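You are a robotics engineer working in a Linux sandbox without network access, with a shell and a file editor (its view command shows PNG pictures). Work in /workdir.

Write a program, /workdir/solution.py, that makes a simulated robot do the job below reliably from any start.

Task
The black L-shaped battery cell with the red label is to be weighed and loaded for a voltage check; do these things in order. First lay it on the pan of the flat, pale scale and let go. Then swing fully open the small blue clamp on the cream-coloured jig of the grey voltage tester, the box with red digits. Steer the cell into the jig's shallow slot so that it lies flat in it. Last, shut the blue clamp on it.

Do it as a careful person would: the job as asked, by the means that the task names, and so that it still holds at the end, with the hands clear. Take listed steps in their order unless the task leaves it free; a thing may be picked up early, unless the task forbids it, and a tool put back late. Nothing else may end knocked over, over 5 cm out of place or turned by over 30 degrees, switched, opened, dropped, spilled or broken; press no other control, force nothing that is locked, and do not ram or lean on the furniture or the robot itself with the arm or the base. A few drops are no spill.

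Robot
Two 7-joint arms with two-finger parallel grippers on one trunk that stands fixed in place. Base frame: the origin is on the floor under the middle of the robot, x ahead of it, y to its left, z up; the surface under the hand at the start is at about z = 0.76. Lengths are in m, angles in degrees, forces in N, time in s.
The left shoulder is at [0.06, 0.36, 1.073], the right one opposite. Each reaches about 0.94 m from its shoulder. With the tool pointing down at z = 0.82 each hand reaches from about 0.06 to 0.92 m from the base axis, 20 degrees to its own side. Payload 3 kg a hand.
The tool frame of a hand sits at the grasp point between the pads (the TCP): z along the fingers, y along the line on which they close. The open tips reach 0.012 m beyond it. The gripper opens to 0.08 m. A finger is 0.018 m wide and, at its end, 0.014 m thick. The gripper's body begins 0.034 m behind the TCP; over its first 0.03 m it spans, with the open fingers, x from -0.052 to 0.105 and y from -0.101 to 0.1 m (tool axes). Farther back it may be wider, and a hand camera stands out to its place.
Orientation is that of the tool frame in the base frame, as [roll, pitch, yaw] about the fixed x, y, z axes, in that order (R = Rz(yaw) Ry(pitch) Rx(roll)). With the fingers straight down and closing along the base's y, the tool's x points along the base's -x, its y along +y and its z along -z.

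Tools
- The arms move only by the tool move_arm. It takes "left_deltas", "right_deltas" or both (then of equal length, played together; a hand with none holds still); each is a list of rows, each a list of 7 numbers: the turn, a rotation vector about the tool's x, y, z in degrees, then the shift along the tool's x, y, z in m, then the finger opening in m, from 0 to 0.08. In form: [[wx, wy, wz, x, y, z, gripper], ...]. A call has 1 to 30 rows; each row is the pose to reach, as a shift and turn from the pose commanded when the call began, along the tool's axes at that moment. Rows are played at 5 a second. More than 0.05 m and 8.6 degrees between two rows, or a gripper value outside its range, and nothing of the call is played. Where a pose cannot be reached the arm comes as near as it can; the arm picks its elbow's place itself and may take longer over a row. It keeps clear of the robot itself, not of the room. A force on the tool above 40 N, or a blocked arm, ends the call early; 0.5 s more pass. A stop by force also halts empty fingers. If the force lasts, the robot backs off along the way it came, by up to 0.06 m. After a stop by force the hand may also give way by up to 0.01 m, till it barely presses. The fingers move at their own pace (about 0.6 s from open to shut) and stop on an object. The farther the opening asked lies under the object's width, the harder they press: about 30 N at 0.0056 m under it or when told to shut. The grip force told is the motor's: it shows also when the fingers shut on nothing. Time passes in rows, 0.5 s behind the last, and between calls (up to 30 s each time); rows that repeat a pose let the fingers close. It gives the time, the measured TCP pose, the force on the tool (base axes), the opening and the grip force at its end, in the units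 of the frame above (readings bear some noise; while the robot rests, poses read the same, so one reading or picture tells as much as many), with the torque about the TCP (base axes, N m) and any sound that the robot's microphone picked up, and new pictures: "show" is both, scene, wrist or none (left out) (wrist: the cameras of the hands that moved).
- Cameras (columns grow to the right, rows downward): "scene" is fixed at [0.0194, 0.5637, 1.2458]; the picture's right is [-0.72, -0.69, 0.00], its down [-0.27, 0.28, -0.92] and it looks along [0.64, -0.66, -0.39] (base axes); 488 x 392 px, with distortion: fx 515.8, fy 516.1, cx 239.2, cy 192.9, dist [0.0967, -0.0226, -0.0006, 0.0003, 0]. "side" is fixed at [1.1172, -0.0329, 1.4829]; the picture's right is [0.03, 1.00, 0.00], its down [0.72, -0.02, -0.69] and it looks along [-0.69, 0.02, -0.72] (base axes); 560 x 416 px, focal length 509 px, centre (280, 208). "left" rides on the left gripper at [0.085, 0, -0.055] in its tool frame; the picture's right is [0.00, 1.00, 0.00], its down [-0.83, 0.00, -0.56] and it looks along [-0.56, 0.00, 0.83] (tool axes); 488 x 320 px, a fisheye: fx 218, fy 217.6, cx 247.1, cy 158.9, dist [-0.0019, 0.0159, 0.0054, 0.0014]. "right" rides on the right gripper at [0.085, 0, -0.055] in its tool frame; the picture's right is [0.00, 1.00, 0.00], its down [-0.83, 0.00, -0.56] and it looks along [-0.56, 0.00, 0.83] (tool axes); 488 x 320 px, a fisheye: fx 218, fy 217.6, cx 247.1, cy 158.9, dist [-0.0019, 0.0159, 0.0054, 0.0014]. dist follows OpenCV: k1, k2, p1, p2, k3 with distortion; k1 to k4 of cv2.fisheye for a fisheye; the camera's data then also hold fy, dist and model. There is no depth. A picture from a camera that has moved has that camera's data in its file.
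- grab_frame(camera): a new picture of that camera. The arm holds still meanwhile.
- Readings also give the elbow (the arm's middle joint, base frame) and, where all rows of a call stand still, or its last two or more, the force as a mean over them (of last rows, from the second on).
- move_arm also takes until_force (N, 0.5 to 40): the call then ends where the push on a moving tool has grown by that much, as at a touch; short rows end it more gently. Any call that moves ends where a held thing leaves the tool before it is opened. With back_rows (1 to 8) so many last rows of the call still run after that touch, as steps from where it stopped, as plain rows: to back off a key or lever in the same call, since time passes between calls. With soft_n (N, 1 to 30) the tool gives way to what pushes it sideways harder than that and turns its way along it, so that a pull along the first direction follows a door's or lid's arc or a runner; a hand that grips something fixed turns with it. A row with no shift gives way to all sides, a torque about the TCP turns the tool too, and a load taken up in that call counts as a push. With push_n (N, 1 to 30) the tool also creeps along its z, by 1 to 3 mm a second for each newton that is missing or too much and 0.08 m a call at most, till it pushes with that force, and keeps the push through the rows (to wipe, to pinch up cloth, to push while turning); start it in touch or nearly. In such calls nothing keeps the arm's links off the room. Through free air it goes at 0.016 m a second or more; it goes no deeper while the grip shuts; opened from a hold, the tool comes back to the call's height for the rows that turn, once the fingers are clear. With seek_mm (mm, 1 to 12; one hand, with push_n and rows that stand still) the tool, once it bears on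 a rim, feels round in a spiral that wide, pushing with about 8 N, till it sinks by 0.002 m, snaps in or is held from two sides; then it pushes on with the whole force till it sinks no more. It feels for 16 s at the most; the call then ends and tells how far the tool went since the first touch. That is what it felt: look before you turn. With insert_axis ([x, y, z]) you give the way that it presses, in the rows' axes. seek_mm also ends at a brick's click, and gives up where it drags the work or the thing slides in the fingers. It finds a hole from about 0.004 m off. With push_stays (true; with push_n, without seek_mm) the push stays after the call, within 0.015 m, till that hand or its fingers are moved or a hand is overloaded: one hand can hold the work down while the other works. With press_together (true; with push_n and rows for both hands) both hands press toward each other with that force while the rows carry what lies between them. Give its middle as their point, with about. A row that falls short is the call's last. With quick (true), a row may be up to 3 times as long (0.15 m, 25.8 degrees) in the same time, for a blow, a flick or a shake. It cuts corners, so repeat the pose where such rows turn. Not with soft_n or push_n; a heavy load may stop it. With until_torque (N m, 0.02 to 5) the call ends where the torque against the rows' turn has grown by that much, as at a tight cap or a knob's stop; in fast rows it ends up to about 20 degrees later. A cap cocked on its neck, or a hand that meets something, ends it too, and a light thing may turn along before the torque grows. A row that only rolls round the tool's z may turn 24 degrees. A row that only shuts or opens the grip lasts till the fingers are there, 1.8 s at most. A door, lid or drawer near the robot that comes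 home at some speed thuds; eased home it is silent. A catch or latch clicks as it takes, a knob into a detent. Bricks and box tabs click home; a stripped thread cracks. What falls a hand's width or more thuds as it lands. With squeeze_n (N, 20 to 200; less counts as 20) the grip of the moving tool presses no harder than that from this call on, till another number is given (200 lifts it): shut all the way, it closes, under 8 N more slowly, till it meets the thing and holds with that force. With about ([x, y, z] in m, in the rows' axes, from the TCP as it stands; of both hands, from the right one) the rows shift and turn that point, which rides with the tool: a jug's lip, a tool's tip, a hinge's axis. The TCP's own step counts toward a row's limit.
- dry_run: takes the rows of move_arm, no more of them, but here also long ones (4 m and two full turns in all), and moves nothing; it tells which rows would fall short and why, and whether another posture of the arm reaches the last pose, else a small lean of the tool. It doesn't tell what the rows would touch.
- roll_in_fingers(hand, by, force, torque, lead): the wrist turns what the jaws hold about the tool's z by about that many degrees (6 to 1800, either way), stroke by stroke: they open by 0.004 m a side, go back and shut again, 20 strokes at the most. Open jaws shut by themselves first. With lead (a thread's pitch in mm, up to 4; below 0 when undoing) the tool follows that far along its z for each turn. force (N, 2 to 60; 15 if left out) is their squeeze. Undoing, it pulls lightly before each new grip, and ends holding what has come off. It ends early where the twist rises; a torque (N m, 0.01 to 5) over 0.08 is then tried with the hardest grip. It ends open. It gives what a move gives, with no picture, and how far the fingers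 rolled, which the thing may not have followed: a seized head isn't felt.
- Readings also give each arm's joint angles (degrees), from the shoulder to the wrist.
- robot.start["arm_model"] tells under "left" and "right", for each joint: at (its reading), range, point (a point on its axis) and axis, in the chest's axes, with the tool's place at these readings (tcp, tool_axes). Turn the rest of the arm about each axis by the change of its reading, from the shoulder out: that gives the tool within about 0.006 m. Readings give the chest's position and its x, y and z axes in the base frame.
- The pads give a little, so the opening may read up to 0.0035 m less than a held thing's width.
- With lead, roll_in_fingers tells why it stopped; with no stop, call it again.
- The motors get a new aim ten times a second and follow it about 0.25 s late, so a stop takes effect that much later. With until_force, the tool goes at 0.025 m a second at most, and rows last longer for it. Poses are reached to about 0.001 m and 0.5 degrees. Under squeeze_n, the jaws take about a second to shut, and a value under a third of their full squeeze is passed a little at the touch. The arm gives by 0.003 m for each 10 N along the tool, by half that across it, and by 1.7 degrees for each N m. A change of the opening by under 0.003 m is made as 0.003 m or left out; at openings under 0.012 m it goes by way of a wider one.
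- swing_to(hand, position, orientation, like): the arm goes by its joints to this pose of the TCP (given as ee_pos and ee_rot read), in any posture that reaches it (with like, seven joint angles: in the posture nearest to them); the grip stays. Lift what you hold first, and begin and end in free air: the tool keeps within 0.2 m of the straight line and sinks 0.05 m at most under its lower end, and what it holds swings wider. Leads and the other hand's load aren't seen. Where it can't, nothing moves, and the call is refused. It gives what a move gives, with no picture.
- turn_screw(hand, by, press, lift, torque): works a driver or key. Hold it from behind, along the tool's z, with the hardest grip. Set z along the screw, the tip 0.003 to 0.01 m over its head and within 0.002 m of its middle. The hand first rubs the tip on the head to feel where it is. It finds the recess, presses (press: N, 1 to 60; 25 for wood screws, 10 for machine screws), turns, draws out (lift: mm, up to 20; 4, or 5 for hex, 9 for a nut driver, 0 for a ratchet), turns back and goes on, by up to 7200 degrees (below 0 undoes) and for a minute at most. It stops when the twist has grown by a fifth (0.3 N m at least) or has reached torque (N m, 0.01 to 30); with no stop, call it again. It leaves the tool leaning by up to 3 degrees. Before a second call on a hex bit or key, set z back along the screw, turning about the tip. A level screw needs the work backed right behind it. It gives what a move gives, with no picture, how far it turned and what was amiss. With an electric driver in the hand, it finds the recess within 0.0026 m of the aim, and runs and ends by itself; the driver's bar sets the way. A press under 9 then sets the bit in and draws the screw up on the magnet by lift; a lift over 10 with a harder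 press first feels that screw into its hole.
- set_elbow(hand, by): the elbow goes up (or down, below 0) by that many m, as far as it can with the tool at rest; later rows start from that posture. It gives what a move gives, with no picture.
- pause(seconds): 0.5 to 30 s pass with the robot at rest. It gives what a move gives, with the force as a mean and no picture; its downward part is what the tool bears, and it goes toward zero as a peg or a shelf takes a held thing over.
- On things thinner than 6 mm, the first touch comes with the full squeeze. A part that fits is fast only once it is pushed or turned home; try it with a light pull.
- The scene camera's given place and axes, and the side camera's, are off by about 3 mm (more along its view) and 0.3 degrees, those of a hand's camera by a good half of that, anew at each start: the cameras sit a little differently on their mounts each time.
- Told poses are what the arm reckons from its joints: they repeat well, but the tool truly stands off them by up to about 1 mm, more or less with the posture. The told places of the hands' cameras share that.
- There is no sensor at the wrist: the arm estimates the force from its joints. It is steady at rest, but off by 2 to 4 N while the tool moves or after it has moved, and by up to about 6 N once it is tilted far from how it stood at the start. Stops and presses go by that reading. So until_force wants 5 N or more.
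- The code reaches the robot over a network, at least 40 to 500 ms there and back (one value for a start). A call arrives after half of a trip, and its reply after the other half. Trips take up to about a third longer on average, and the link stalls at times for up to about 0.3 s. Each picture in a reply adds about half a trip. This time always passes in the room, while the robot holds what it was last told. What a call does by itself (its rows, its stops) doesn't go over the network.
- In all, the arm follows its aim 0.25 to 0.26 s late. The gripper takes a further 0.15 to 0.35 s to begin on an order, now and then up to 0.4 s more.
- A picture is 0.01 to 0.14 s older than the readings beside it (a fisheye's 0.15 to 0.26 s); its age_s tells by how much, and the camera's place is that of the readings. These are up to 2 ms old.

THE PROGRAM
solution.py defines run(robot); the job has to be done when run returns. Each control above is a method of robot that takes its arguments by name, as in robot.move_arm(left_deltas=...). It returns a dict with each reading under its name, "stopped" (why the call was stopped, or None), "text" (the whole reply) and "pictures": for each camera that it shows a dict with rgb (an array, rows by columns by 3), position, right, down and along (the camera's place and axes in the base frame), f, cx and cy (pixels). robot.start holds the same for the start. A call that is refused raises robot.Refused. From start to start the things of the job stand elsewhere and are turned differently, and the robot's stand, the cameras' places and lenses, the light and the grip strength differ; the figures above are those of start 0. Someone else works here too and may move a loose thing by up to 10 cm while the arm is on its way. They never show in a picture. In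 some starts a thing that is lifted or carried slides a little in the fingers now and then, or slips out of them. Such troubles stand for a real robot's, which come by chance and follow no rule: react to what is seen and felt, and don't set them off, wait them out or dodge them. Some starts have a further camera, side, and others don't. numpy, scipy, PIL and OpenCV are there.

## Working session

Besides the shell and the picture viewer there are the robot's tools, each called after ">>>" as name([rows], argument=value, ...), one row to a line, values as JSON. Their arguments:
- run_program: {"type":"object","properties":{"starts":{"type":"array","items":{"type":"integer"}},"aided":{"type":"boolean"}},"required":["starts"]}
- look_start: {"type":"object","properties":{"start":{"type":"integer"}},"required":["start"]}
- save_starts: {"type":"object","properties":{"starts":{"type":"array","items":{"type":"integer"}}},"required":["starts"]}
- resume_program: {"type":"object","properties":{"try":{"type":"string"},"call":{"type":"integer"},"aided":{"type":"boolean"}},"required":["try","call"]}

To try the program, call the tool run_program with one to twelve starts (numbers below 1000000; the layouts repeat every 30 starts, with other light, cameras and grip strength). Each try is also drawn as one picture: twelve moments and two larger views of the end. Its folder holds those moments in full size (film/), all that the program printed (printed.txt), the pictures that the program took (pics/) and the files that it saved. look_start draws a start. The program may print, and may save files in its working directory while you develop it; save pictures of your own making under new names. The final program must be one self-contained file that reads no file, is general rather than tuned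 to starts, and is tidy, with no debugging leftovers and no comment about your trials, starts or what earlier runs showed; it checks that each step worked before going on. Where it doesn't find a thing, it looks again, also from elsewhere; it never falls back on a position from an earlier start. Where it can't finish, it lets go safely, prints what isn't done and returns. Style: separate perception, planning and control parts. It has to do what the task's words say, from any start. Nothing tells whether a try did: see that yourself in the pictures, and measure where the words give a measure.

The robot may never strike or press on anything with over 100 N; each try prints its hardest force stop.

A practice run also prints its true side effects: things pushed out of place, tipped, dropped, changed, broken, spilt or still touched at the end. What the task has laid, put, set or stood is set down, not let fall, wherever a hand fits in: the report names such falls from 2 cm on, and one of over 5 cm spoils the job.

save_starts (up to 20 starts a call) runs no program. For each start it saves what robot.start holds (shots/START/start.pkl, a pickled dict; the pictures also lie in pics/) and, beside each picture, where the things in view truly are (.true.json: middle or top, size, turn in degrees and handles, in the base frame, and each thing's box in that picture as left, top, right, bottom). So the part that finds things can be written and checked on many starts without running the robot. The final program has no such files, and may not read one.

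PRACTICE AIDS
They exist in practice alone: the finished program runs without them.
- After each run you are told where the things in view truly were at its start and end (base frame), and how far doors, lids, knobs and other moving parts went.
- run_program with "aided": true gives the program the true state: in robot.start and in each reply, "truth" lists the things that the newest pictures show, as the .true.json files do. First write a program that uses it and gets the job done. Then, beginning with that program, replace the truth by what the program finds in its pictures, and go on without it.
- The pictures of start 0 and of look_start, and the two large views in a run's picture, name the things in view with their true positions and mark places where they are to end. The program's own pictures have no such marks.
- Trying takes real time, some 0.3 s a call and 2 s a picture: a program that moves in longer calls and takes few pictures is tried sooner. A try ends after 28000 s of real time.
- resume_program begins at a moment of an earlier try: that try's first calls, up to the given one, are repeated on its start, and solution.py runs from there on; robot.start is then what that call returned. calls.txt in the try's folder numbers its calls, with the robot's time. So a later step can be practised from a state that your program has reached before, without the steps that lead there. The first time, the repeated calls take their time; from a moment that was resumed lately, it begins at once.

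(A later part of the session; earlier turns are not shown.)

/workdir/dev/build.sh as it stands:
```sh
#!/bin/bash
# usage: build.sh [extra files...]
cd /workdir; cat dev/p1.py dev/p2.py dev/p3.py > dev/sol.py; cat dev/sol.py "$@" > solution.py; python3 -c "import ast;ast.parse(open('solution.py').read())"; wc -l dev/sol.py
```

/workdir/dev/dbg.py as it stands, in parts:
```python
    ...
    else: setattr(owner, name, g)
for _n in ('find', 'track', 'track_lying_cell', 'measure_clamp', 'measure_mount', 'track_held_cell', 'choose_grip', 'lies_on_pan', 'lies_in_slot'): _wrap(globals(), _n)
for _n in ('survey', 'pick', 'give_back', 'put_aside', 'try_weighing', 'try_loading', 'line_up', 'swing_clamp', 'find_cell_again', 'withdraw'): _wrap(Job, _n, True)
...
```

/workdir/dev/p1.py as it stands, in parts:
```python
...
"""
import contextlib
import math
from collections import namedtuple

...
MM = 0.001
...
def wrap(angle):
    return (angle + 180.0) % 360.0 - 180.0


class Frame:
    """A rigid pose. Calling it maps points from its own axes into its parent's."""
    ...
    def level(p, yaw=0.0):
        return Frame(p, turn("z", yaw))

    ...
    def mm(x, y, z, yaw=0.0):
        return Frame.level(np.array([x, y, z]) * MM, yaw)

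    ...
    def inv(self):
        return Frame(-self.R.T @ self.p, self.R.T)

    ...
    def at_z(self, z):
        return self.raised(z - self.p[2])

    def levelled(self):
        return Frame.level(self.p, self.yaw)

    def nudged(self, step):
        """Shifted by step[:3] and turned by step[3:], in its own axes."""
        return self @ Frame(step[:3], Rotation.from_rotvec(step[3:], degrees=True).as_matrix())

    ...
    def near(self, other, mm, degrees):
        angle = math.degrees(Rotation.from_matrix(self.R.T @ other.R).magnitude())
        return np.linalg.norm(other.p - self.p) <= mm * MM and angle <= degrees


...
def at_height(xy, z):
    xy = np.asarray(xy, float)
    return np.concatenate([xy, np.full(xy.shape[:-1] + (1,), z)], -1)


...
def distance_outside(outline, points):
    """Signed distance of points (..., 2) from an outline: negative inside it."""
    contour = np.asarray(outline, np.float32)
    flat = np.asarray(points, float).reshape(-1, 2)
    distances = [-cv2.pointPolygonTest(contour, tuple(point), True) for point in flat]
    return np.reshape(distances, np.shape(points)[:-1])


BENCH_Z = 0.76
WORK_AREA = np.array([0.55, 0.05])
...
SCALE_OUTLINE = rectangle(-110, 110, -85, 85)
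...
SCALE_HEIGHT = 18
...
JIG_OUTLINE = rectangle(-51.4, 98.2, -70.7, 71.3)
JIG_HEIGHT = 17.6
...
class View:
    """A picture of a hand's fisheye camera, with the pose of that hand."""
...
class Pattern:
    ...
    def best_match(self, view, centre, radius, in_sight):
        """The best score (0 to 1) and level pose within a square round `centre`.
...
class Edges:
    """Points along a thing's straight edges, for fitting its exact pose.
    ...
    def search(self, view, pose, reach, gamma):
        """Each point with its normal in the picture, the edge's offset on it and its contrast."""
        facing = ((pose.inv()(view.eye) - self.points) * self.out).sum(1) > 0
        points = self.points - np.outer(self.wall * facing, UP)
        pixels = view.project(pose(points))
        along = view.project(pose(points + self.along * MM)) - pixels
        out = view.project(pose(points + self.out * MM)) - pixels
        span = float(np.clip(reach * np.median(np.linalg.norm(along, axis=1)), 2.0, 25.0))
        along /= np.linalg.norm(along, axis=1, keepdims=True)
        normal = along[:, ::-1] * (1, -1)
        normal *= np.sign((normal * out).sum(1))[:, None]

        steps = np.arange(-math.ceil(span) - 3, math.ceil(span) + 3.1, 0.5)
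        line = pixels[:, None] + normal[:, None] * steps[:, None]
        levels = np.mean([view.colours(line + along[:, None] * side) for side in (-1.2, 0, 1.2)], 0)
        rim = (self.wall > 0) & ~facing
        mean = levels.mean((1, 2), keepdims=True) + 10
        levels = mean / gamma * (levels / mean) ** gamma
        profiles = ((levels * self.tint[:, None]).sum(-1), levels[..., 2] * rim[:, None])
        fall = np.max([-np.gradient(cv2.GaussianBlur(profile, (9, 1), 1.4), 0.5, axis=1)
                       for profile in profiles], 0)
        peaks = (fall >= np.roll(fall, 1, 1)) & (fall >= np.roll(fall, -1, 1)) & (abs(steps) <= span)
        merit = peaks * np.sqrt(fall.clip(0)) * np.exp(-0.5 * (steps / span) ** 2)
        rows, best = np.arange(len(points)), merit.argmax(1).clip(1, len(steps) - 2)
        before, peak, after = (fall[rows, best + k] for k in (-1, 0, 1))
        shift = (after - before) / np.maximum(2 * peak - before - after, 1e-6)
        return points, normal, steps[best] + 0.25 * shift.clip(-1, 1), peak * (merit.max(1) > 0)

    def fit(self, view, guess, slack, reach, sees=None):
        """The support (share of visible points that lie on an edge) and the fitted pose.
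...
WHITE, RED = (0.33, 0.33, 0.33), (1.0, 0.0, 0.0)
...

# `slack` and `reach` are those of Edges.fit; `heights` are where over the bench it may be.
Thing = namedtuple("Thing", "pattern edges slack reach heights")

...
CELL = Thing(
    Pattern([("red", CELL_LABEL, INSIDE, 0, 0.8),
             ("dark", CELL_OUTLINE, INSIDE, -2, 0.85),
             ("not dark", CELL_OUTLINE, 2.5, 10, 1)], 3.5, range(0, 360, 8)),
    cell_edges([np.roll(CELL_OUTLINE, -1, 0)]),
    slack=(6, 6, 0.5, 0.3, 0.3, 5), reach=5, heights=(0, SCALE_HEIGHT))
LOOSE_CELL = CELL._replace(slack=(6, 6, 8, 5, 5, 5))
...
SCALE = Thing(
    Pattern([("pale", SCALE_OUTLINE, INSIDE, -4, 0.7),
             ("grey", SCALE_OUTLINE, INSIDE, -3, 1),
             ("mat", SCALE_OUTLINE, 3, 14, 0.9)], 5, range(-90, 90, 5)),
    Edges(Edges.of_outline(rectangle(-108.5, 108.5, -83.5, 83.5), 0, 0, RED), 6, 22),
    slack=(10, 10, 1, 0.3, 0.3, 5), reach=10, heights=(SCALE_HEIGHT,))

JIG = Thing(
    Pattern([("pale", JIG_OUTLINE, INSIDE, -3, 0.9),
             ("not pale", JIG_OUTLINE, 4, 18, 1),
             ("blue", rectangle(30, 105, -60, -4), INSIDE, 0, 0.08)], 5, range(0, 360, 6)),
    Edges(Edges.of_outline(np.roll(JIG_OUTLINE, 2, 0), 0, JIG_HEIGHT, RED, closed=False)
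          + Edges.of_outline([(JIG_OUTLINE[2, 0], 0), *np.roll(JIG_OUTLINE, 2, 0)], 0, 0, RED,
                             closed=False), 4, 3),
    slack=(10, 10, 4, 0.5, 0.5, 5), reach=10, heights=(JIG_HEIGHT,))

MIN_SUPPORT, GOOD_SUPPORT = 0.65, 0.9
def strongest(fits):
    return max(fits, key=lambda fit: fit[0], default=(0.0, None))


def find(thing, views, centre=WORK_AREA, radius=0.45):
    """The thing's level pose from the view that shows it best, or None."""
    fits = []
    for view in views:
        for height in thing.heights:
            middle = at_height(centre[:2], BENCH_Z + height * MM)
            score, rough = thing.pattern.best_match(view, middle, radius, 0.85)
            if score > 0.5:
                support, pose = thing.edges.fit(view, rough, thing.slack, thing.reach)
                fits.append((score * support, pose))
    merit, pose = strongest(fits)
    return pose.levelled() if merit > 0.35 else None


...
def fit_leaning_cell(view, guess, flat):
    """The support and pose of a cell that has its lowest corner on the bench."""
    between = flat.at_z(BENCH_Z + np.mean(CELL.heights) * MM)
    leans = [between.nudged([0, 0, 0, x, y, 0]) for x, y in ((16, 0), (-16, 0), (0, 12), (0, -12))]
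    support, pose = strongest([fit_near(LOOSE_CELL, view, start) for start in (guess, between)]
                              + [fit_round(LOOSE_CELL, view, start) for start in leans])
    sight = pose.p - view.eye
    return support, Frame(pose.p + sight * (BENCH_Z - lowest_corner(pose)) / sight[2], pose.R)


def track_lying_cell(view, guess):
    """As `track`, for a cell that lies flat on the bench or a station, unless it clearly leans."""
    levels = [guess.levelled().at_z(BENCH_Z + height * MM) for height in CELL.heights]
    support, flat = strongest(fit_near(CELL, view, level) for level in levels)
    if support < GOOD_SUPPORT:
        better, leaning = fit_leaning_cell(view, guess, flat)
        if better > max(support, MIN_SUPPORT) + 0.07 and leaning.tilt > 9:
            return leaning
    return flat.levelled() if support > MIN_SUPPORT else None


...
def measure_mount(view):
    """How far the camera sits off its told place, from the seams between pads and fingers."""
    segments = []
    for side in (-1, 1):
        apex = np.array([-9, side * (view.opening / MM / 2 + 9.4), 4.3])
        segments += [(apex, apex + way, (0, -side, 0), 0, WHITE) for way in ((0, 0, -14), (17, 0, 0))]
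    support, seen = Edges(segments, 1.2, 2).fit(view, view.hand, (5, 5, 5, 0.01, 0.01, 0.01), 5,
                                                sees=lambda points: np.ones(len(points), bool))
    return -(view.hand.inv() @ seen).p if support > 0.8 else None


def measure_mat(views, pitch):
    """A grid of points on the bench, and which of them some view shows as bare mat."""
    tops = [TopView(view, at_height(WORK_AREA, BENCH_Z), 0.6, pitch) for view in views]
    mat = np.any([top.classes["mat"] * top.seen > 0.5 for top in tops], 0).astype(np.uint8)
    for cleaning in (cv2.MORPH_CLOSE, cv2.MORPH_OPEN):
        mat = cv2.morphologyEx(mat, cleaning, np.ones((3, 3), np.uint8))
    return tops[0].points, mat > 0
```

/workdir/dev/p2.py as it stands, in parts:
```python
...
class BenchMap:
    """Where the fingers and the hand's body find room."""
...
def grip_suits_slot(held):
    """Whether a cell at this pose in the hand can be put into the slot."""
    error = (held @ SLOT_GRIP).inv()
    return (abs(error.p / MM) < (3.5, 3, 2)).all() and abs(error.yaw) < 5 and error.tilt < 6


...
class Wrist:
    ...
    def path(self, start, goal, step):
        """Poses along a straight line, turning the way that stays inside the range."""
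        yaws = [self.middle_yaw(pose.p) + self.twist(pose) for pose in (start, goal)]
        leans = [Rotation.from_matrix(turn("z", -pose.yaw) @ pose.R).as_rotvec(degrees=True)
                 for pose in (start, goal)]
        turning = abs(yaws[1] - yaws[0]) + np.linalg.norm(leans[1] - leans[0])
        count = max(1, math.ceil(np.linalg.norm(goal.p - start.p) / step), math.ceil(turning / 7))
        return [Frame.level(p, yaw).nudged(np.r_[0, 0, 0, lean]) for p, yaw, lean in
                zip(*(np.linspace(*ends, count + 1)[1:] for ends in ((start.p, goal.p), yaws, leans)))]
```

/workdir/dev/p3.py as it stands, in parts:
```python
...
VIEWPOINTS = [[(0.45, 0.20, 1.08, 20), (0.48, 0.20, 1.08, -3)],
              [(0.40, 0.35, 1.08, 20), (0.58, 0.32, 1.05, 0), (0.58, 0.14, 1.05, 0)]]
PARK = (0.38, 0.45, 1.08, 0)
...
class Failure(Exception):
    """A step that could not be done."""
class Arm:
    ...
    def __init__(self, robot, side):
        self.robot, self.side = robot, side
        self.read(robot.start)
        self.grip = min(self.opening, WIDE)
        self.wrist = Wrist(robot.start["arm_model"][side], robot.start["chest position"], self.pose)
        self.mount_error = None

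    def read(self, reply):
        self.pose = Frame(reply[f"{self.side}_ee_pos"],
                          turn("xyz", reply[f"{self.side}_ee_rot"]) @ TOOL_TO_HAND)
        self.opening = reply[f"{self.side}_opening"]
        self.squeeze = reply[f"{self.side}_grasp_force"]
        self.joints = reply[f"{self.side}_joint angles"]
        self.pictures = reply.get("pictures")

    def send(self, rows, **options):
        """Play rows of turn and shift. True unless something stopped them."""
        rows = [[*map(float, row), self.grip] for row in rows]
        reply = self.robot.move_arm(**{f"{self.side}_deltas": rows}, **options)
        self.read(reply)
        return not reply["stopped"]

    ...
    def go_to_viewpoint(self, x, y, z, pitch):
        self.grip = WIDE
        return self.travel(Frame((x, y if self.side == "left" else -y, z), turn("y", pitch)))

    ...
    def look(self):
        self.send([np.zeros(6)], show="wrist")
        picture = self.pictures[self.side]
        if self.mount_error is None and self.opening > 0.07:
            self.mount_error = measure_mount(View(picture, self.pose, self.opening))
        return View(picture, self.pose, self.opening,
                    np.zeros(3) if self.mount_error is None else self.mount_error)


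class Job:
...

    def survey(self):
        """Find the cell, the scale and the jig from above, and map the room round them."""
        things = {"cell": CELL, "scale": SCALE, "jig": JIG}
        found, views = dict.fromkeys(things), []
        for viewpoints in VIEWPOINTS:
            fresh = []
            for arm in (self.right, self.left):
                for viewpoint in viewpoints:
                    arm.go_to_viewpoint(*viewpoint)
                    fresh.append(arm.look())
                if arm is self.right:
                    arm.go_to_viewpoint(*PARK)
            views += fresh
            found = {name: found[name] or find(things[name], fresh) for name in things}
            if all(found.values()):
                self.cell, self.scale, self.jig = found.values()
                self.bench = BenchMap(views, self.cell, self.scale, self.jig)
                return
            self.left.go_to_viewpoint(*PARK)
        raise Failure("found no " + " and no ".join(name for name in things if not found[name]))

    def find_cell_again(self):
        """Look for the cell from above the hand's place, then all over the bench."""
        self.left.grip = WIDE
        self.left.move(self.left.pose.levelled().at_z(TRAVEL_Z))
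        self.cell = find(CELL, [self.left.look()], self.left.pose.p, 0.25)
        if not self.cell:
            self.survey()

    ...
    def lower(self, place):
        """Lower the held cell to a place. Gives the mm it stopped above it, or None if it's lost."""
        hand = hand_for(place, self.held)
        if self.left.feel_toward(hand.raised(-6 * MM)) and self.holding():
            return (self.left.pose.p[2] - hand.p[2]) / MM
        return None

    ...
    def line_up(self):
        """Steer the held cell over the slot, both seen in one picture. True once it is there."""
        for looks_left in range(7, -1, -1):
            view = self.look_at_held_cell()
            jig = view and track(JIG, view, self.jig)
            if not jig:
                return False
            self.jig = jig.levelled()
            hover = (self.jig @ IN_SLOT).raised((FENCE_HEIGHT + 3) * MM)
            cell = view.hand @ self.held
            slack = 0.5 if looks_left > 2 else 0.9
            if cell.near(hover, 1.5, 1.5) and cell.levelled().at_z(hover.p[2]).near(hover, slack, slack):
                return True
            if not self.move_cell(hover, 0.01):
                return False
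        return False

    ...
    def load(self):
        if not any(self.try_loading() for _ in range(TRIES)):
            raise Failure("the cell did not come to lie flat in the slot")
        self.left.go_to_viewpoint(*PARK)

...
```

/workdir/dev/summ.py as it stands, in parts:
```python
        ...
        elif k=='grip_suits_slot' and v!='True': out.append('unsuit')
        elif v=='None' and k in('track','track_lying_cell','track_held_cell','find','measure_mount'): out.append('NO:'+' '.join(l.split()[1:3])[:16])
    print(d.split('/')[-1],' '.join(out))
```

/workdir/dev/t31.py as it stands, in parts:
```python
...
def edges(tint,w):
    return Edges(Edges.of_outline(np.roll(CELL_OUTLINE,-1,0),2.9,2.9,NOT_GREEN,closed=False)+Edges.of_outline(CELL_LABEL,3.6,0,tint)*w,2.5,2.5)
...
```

```bash
cd /workdir; cat > dev/sub.py <<'EOF'
def sub(path, a, b):
    s=open(path).read(); assert s.count(a)==1, (path, a, s.count(a)); open(path,'w').write(s.replace(a,b))
EOF
python3 - <<'EOF'
import sys; sys.path.insert(0,'dev')
from sub import sub
sub('dev/p1.py', '''        segments += [(apex, apex + way, (0, -side, 0), 0, WHITE) for way in ((0, 0, -14), (17, 0, 0))]
    support, seen = Edges(segments, 1.2, 2).fit(view, view.hand, (5, 5, 5, 0.01, 0.01, 0.01), 5,
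                                                sees=lambda points: np.ones(len(points), bool))
    return -(view.hand.inv() @ seen).p if support > 0.8 else None
''', '''        segments += [(apex, apex + way, (0, -side, 0), 0, WHITE)
                     for way in ((0, 0, -14), (17, 0, 0))]
    seams, fits = Edges(segments, 1.2, 2), []
    for along, across in itertools.product((-7, -3.5, 0, 3.5, 7), (-3, 0, 3)):
        support, seen = seams.fit(view, view.hand @ Frame.mm(along, across, -along),
                                  (5, 5, 5, 0.01, 0.01, 0.01), 4,
                                  sees=lambda points: np.ones(len(points), bool))
        if support > GOOD_SUPPORT:
            *_, contrast = seams.search(view, seen, 0.8, 2.2)
            fits.append((np.percentile(contrast, 25), -(view.hand.inv() @ seen).p))
    return strongest(fits)[1]
''')
sub('dev/p1.py', 'import contextlib\n', 'import contextlib\nimport itertools\n')
sub('dev/p1.py', '''        peaks = (fall >= np.roll(fall, 1, 1)) & (fall >= np.roll(fall, -1, 1)) & (abs(steps) <= span)
        merit = peaks * np.sqrt(fall.clip(0)) * np.exp(-0.5 * (steps / span) ** 2)
''', '''        peaks = (fall >= np.roll(fall, 1, 1)) & (fall >= np.roll(fall, -1, 1))
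        nearness = np.exp(-0.5 * (steps / span) ** 2) * (abs(steps) <= span)
        merit = peaks * np.sqrt(fall.clip(0)) * nearness
''')
sub('dev/p3.py', "        self.mount_error = None\n", "        self.mount_errors = []\n")
sub('dev/p3.py', '''        self.send([np.zeros(6)], show="wrist")
        picture = self.pictures[self.side]
        if self.mount_error is None and self.opening > 0.07:
            self.mount_error = measure_mount(View(picture, self.pose, self.opening))
        return View(picture, self.pose, self.opening,
                    np.zeros(3) if self.mount_error is None else self.mount_error)
''', '''        """A new view. Each one with wide-open fingers also refines the camera's place."""
        self.send([np.zeros(6)], show="wrist")
        shot = (self.pictures[self.side], self.pose, self.opening)
        error = measure_mount(View(*shot)) if self.opening > 0.07 else None
        if error is not None:
            self.mount_errors.append(error)
        return View(*shot, np.median(self.mount_errors or [(0, 0, 0)], 0))
''')
sub('dev/p2.py', '(3.5, 3, 2)', '(3.5, 5, 4)')
sub('dev/p2.py', '''        return [Frame.level(p, yaw).nudged(np.r_[0, 0, 0, lean]) for p, yaw, lean in
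                zip(*(np.linspace(*ends, count + 1)[1:] for ends in ((start.p, goal.p), yaws, leans)))]
''', '''        stages = [np.linspace(*ends, count + 1)[1:] for ends in ((start.p, goal.p), yaws, leans)]
        return [Frame.level(p, yaw).nudged(np.r_[0, 0, 0, lean]) for p, yaw, lean in zip(*stages)]
''')
sub('dev/p3.py', '''        """Lower the held cell to a place. Gives the mm it stopped above it, or None if it's lost."""''', '''        """Lower the held cell to a place. Gives the mm it stopped above it, or None if lost."""''')
sub('dev/p3.py', '''            if cell.near(hover, 1.5, 1.5) and cell.levelled().at_z(hover.p[2]).near(hover, slack, slack):
''', '''            from_above = cell.levelled().at_z(hover.p[2])
            if cell.near(hover, 1.5, 1.5) and from_above.near(hover, slack, slack):
''')
EOF
dev/build.sh dev/dbg.py; awk 'length>100{print FILENAME": "FNR": "length}' dev/p1.py dev/p2.py dev/p3.py
for s in 20 26 27; do echo "--- $s"; awk '/^> try_weighing/{f=1} f' runs/015_start$s/log.txt | grep -v "^   #.* [lr] n" | head -14 | cut -c1-170; done; echo; grep -n -A28 "^> line_up" runs/015_start26/log.txt | grep -v "track held" | cut -c1-180
```

```text
1117 dev/sol.py
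--- 20
> try_weighing
> pick
< choose_grip [432.2 175.1 759.8 y52.6 t0.0] [698.7 274.2 778.6 y0.1 t0.0] [648.1 -82.6 776.4 y-0.1 t0.0] -> 0 (0.0s)
   #13 t38.0 l SWING [ 28. -20.   0. 142.   0.  59.  78.] [ 435.6  159.7 1060.7] q [ 26 -20   2 142   0  59  80] 
   #15 look left v4 [436.5 160.6 851.9 y52.5 t0.1] TRUE [0.432, 0.176, 0.762] y52.0 t0
< track_lying_cell [432.2 175.1 759.8 y52.6 t0.0] -> [433.7 175.4 760.0 y51.8 t0.0] (0.8s)
   #17 look left v5 [437.5 160.0 798.6 y52.0 t0.1] TRUE [0.382, 0.259, 0.762] y53.0 t0
< track_lying_cell [433.7 175.4 760.0 y51.8 t0.0] -> [383.2 258.9 760.2 y53.4 t0.0] (1.2s)
< pick -> False (2.0s)
> pick
< choose_grip [383.2 258.9 760.2 y53.4 t0.0] [698.7 274.2 778.6 y0.1 t0.0] [648.1 -82.6 776.4 y-0.1 t0.0] -> 0 (0.0s)
   #21 look left v6 [387.7 243.1 852.0 y53.2 t0.2] TRUE [0.382, 0.259, 0.762] y53.0 t0
< track_lying_cell [383.2 258.9 760.2 y53.4 t0.0] -> [383.5 258.7 760.1 y52.7 t0.0] (0.7s)
   #23 look left v7 [388.2 243.8 798.2 y52.7 t0.0] TRUE [0.382, 0.259, 0.762] y53.0 t0
--- 26
> try_weighing
> pick
< choose_grip [426.5 -51.2 777.8 y-44.9 t0.0] [698.9 223.2 778.1 y-0.4 t0.0] [646.4 -131.0 781.8 y-0.1 t0.0] -> 0 (0.0s)
   #15 t45.3 l SWING [ 50.  -0.   0. 121.   0.  60.   6.] [ 411.7  -52.4 1059.9] q [ 26   0  24 121   0  60   5] 
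   #17 look left v4 [411.0 -54.0 869.8 y-44.9 t0.1] TRUE [0.429, -0.064, 0.762] y-45.0 t0
< track_lying_cell [426.5 -51.2 777.8 y-44.9 t0.0] -> [428.9 -64.2 759.8 y-45.3 t0.0] (1.1s)
< pick -> False (1.2s)
> pick
< choose_grip [428.9 -64.2 759.8 y-45.3 t0.0] [698.9 223.2 778.1 y-0.4 t0.0] [646.4 -131.0 781.8 y-0.1 t0.0] -> 0 (0.0s)
   #19 look left v5 [413.2 -65.3 851.7 y-45.4 t0.1] TRUE [0.429, -0.064, 0.762] y-45.0 t0
< track_lying_cell [428.9 -64.2 759.8 y-45.3 t0.0] -> [429.0 -64.1 760.0 y-45.4 t0.0] (0.6s)
   #21 look left v6 [413.6 -65.9 798.3 y-45.4 t0.5] TRUE [0.382, 0.008, 0.762] y-45.0 t0
< track_lying_cell [429.0 -64.1 760.0 y-45.4 t0.0] -> [382.7 8.0 759.7 y-45.5 t0.0] (1.4s)
< pick -> False (2.0s)
--- 27
> try_weighing
> pick
< choose_grip [422.2 -129.6 777.9 y-74.2 t0.0] [699.4 221.8 778.4 y-0.2 t0.0] [646.6 -131.9 778.6 y0.2 t0.0] -> 0 (0.0s)
   #13 t40.2 l SWING [ 54.   9.   0. 109.   0.  62. -19.] [ 406.6 -123.9 1059.7] q [ 53   9   2 109   0  62 -20] 
   #15 look left v4 [408.1 -123.0 870.2 y-74.1 t0.2] TRUE [0.424, -0.147, 0.762] y-74.0 t0
< track_lying_cell [422.2 -129.6 777.9 y-74.2 t0.0] -> [423.4 -147.2 760.1 y-74.7 t0.0] (1.4s)
< pick -> False (1.4s)
> pick
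< choose_grip [423.4 -147.2 760.1 y-74.7 t0.0] [699.4 221.8 778.4 y-0.2 t0.0] [646.6 -131.9 778.6 y0.2 t0.0] -> 0 (0.0s)
   #17 look left v5 [408.3 -140.9 852.0 y-74.9 t0.1] TRUE [0.424, -0.147, 0.762] y-74.0 t0
< track_lying_cell [423.4 -147.2 760.1 y-74.7 t0.0] -> [423.5 -147.2 760.1 y-74.8 t0.0] (0.9s)
   #19 look left v6 [408.7 -141.8 798.2 y-74.9 t0.1] TRUE [0.424, -0.147, 0.762] y-74.0 t0
< track_lying_cell [423.5 -147.2 760.1 y-74.8 t0.0] -> [424.0 -147.3 760.1 y-74.7 t0.0] (0.7s)
   #25 look left v7 [409.5 -141.5 804.3 y-75.0 t0.1] TRUE [0.424, -0.147, 0.794] y-75.0 t0

127:> line_up
128-   #79 look left v18 [636.7 -120.5 803.5 y-89.9 t0.6] TRUE [0.649, -0.13, 0.793] y-90.0 t0
130-< track_held_cell [9.6 13.0 -12.2 y-0.2 t0.1] -> [649.7 -129.9 791.2 y-90.1 t0.7] (0.9s)
131-< track jig [649.2 -130.3 779.2 y-0.1 t0.0] -> [650.4 -129.5 778.1 y-0.1 t0.8] (0.3s)
132-   #80 t179.0 l n2 g0.0  [ 636.5 -119.6  797.3] [-179.8    0.    90.1] F [ 0.6 -1.5 -0.7] op 0.035 24.2 q [ 32  57  10  71 -11  52 -45]  
133-   #81 look left v19 [636.6 -119.6 797.5 y-89.9 t0.2] TRUE [0.649, -0.129, 0.787] y-90.0 t0
135-< track_held_cell [9.6 13.0 -12.2 y-0.2 t0.1] -> [649.7 -129.2 785.5 y-90.1 t0.1] (0.9s)
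136-< track jig [650.4 -129.5 778.1 y-0.1 t0.0] -> [650.5 -129.5 778.2 y-0.1 t0.5] (0.3s)
137-   #82 t182.6 l n2 g0.0  [ 638.  -120.3  797.4] [-179.8    0.    90.1] F [ 0.5 -1.2 -0.8] op 0.035 23.8 q [ 32  58  10  71 -11  53 -45]  
138-   #83 look left v20 [638.1 -120.2 797.5 y-89.9 t0.2] TRUE [0.65, -0.13, 0.787] y-90.0 t0
140-< track_held_cell [9.7 13.1 -12.0 y-0.2 t0.1] -> [650.9 -130.0 785.3 y-90.2 t0.5] (1.1s)
141-< track jig [650.5 -129.5 778.2 y-0.1 t0.0] -> [650.5 -129.7 778.2 y-0.1 t0.4] (0.3s)
142-   #84 t186.6 l n2 g0.0  [ 637.1 -120.2  797.4] [179.3   0.2  90.2] F [ 0.8 -1.4 -0.9] op 0.035 23.8 q [ 33  57  10  72 -11  51 -44]  
143-   #85 look left v21 [637.0 -120.3 797.2 y-89.8 t0.7] TRUE [0.65, -0.13, 0.787] y-90.0 t1
145-< track_held_cell [9.8 12.9 -12.1 y-0.3 t0.3] -> [650.2 -130.0 785.1 y-90.1 t0.5] (1.1s)
146-< track jig [650.5 -129.7 778.2 y-0.1 t0.0] -> [650.5 -129.5 778.3 y-0.2 t0.5] (0.4s)
147-   #86 t190.6 l n2 g0.0  [ 637.7 -119.3  797.6] [179.8  -0.2  90.2] F [ 0.5 -1.6 -0.9] op 0.035 24.2 q [ 33  57  10  71 -11  52 -45]  
148-   #87 look left v22 [637.7 -119.1 797.5 y-89.8 t0.1] TRUE [0.65, -0.129, 0.787] y-90.0 t0
150-< track_held_cell [9.7 13.0 -12.3 y-0.3 t0.3] -> [650.6 -128.6 785.1 y-90.2 t0.2] (1.0s)
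151-< track jig [650.5 -129.5 778.3 y-0.2 t0.0] -> [650.3 -129.4 777.9 y-0.1 t0.5] (0.3s)
152-   #88 t194.4 l n2 g0.0  [ 637.6 -120.   797.2] [179.4  -0.3  90.2] F [ 0.8 -0.7 -1.8] op 0.035 24.4 q [ 33  57  10  71 -11  52 -44]  
153-   #89 look left v23 [637.6 -120.0 797.1 y-89.8 t0.7] TRUE [0.65, -0.13, 0.787] y-90.0 t0
155-< track_held_cell [9.6 12.8 -12.4 y-0.4 t0.3] -> [650.8 -129.7 785.0 y-90.2 t0.4] (0.9s)
```

```bash
cd /workdir; python3 - <<'EOF'
import sys; sys.path.insert(0,'dev')
from sub import sub
sub('dev/p1.py', '''# `slack` and `reach` are those of Edges.fit; `heights` are where over the bench it may be.
Thing = namedtuple("Thing", "pattern edges slack reach heights")''', '''# `slack` and `reach` are those of Edges.fit.
Thing = namedtuple("Thing", "pattern edges slack reach")''')
sub('dev/p1.py', "reach=5, heights=(0, SCALE_HEIGHT))", "reach=5)")
sub('dev/p1.py', "reach=10, heights=(SCALE_HEIGHT,))", "reach=10)")
sub('dev/p1.py', "reach=10, heights=(JIG_HEIGHT,))", "reach=10)")
sub('dev/p1.py', '''def find(thing, views, centre=WORK_AREA, radius=0.45):
    """The thing's level pose from the view that shows it best, or None."""
    fits = []
    for view in views:
        for height in thing.heights:
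            middle = at_height(centre[:2], BENCH_Z + height * MM)
            score, rough = thing.pattern.best_match(view, middle, radius, 0.85)
            if score > 0.5:
                support, pose = thing.edges.fit(view, rough, thing.slack, thing.reach)
                fits.append((score * support, pose))
    merit, pose = strongest(fits)
    return pose.levelled() if merit > 0.35 else None
''', '''def find(thing, views, height, centre=WORK_AREA, radius=0.45):
    """The level pose of a thing so many mm over the bench, from the best view of it, or None."""
    middle, fits = at_height(centre[:2], BENCH_Z + height * MM), []
    for view in views:
        score, rough = thing.pattern.best_match(view, middle, radius, 0.85)
        if score > 0.5:
            support, pose = thing.edges.fit(view, rough, thing.slack, thing.reach)
            fits.append((score * support, pose))
    merit, pose = strongest(fits)
    return pose.levelled() if merit > 0.35 else None


def find_cell(views, scale, jig, **area):
    """The cell's pose on the station that it shows over, else on the bench, or None."""
    cell = find(CELL, views, SCALE_HEIGHT, **area)
    for station, outline in ((scale, SCALE_OUTLINE), (jig, JIG_OUTLINE)):
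        if cell and distance_outside(outline, station.inv()(cell.p)[:2] / MM) < 0:
            return cell
    return find(CELL, views, 0, **area)
''')
sub('dev/p1.py', "BENCH_Z + np.mean(CELL.heights) * MM", "BENCH_Z + SCALE_HEIGHT / 2 * MM")
sub('dev/p1.py', "for height in CELL.heights]", "for height in (0, SCALE_HEIGHT)]")
sub('dev/p3.py', '''    def survey(self):
        """Find the cell, the scale and the jig from above, and map the room round them."""
        things = {"cell": CELL, "scale": SCALE, "jig": JIG}
        found, views = dict.fromkeys(things), []
        for viewpoints in VIEWPOINTS:
            fresh = []
            for arm in (self.right, self.left):
                for viewpoint in viewpoints:
                    arm.go_to_viewpoint(*viewpoint)
                    fresh.append(arm.look())
                if arm is self.right:
                    arm.go_to_viewpoint(*PARK)
            views += fresh
            found = {name: found[name] or find(things[name], fresh) for name in things}
            if all(found.values()):
                self.cell, self.scale, self.jig = found.values()
                self.bench = BenchMap(views, self.cell, self.scale, self.jig)
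                return
            self.left.go_to_viewpoint(*PARK)
        raise Failure("found no " + " and no ".join(name for name in things if not found[name]))
''', '''    def survey(self):
        """Find the cell, the scale and the jig from above, and map the room round them."""
        views = []
        for viewpoints in VIEWPOINTS:
            views += self.right.look_from(viewpoints)
            self.right.go_to_viewpoint(*PARK)
            views += self.left.look_from(viewpoints)
            scale, jig = find(SCALE, views, SCALE_HEIGHT), find(JIG, views, JIG_HEIGHT)
            cell = scale and jig and find_cell(views, scale, jig)
            if cell:
                self.cell, self.scale, self.jig = cell, scale, jig
                self.bench = BenchMap(views, cell, scale, jig)
                return
            self.left.go_to_viewpoint(*PARK)
        raise Failure("found no " + ("scale" if not scale else "jig" if not jig else "cell"))
''')
sub('dev/p3.py', '''        self.cell = find(CELL, [self.left.look()], self.left.pose.p, 0.25)
''', '''        self.cell = find_cell([self.left.look()], self.scale, self.jig,
                              centre=self.left.pose.p, radius=0.25)
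''')
sub('dev/p3.py', '''        return View(*shot, np.median(self.mount_errors or [(0, 0, 0)], 0))
''', '''        return View(*shot, np.median(self.mount_errors or [(0, 0, 0)], 0))

    def look_from(self, viewpoints):
        views = []
        for viewpoint in viewpoints:
            self.go_to_viewpoint(*viewpoint)
            views.append(self.look())
        return views
''')
sub('dev/dbg.py', "('find', 'track',", "('find', 'find_cell', 'track',")
sub('dev/summ.py', "'find','measure_mount'", "'find_cell','measure_mount'")
EOF
dev/build.sh dev/dbg.py; awk 'length>100{print FILENAME": "FNR": "length}' dev/p1.py dev/p2.py dev/p3.py
```

```text
1127 dev/sol.py
```

```bash
cd /workdir; cat > dev/t36.py <<'EOF'
import sys, pickle, glob, time, numpy as np, cv2
cv2.setNumThreads(1)
exec(open('/workdir/dev/p1.py').read())
np.set_printoptions(precision=1, suppress=True, linewidth=200)
k=int(sys.argv[1])
for d in sorted(glob.glob('runs/01[235]_*'))[k::2]:
    V = pickle.load(open(d+'/views.pkl','rb'))[:4]
    views=[]; errs={'left':[], 'right':[]}
    for n, c, p, Hp, HR, op, T in V:
        e=measure_mount(View(p, Frame(Hp,HR), op))
        if e is not None: errs[c].append(e)
        views.append(View(p, Frame(Hp,HR), op, np.median(errs[c] or [(0,0,0)],0)))
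    scale, jig = find(SCALE, views, SCALE_HEIGHT), find(JIG, views, JIG_HEIGHT)
    cell = find_cell(views, scale, jig)
    t=T['red-flagged battery cell']
    print(d[5:], len(errs['left']), len(errs['right']), (cell.p-t['centre'])*1e3, round(wrap(cell.yaw-t['yaw']),1), (jig.p-T['tester jig']['top'])*1e3, (scale.p-T['small steel-top scale pan']['top'])*1e3, flush=True)
EOF
(OMP_NUM_THREADS=1 python3 dev/t36.py 0 > /tmp/a.txt 2>&1 & OMP_NUM_THREADS=1 python3 dev/t36.py 1 > /tmp/b.txt 2>&1; wait); cat /tmp/a.txt /tmp/b.txt
```

```text
012_start0 2 2 [-1.7 -4.4 -2.1] 0.6 [-3.2 -3.4  1.2] [-20.1  -0.6   0.1]
012_start2 2 2 [-0.9 -0.7 -1.9] 0.1 [-1.6 -1.7 -0.1] [-21.7  -1.1  -0.9]
012_start5 2 2 [-0.   1.4 -2. ] 0.4 [-1.7 -1.7  0.7] [-18.4  -0.6  -0.1]
013_start10 2 2 [ 0.8 -4.8 -2.1] -0.0 [ 0.5 -2.7  0.6] [-21.2  -2.5  -0.5]
013_start12 2 2 [-0.7 -5.7 -2. ] -0.3 [-2.  -2.3  1. ] [-19.1  -1.3  -0.1]
013_start14 2 2 [-1.7 -0.1 -1.9] 0.1 [-2.3 -1.  -1.6] [-19.4  -3.6  -0.5]
013_start17 2 2 [-0.2 -0.6 -2. ] 0.2 [-3.  -1.8  2.5] [-20.6  -1.3  -0.3]
015_start19 2 2 [ 0.5  2.5 -2.1] -1.0 [-2.7 -2.8  1.3] [-19.7   0.2   1.3]
015_start21 2 2 [-1.2 -0.1 -2. ] 0.2 [-1.6 -1.8  1.3] [-22.   -0.8  -0.5]
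015_start24 2 2 [-2.8 -0.3 -2.1] -0.9 [-2.4 -1.6  2. ] [-21.2  -1.1  -0.8]
015_start26 2 2 [-1.3 -0.2 -1.9] -0.2 [-3.4 -0.7  3.9] [-19.1  -1.6   0.1]
015_start28 2 2 [-0.8 -0.1 -2.1] 0.1 [-1.8 -1.1  1.1] [-17.6  -0.9   0.6]
012_start1 2 2 [-0.5 -1.3 -1.9] -0.9 [-1.7 -2.   0.3] [-21.   -0.8   0.2]
012_start4 2 2 [-0.4 -1.7 -2.1] 0.2 [-0.8 -1.1  1.5] [-19.4  -1.5   0.4]
012_start6 2 2 [-0.5 -1.1 -2. ] -0.3 [-2.1 -3.4 -2.4] [-20.1  -1.5  -0.1]
013_start11 2 2 [-1.2 -0.8 -2.2] 0.8 [-1.7 -2.8  0.6] [-21.4  -2.5  -0.6]
013_start13 2 2 [-0.4  0.8 -2.2] -0.3 [-4.4 -2.3 -0.1] [-20.3   0.4  -0.4]
013_start15 2 2 [-4.5 -2.2 -2.1] -0.8 [-2.3 -2.   1.3] [-23.   -4.7  -0.7]
013_start8 2 2 [-1.6 -1.3 -2.2] 0.1 [-3.5 -2.4  1.2] [-20.9  -0.7  -0.9]
015_start20 2 2 [ 0.2 -0.7 -2.2] 0.6 [-1.8 -2.7 -1.5] [-19.3  -0.8   0.6]
015_start22 2 2 [-2.3 -2.6 -1.9] -0.7 [-3.  -0.5  0.8] [-21.7  -1.7   0.5]
015_start25 2 2 [-2.8 -1.6 -2. ] -2.5 [-3.3 -0.9  2.2] [-21.9  -2.2  -0.3]
015_start27 2 2 [-1.  -0.9 -2.2] 1.2 [-3.4 -1.9  0.6] [-18.6  -3.2   0.4]
```

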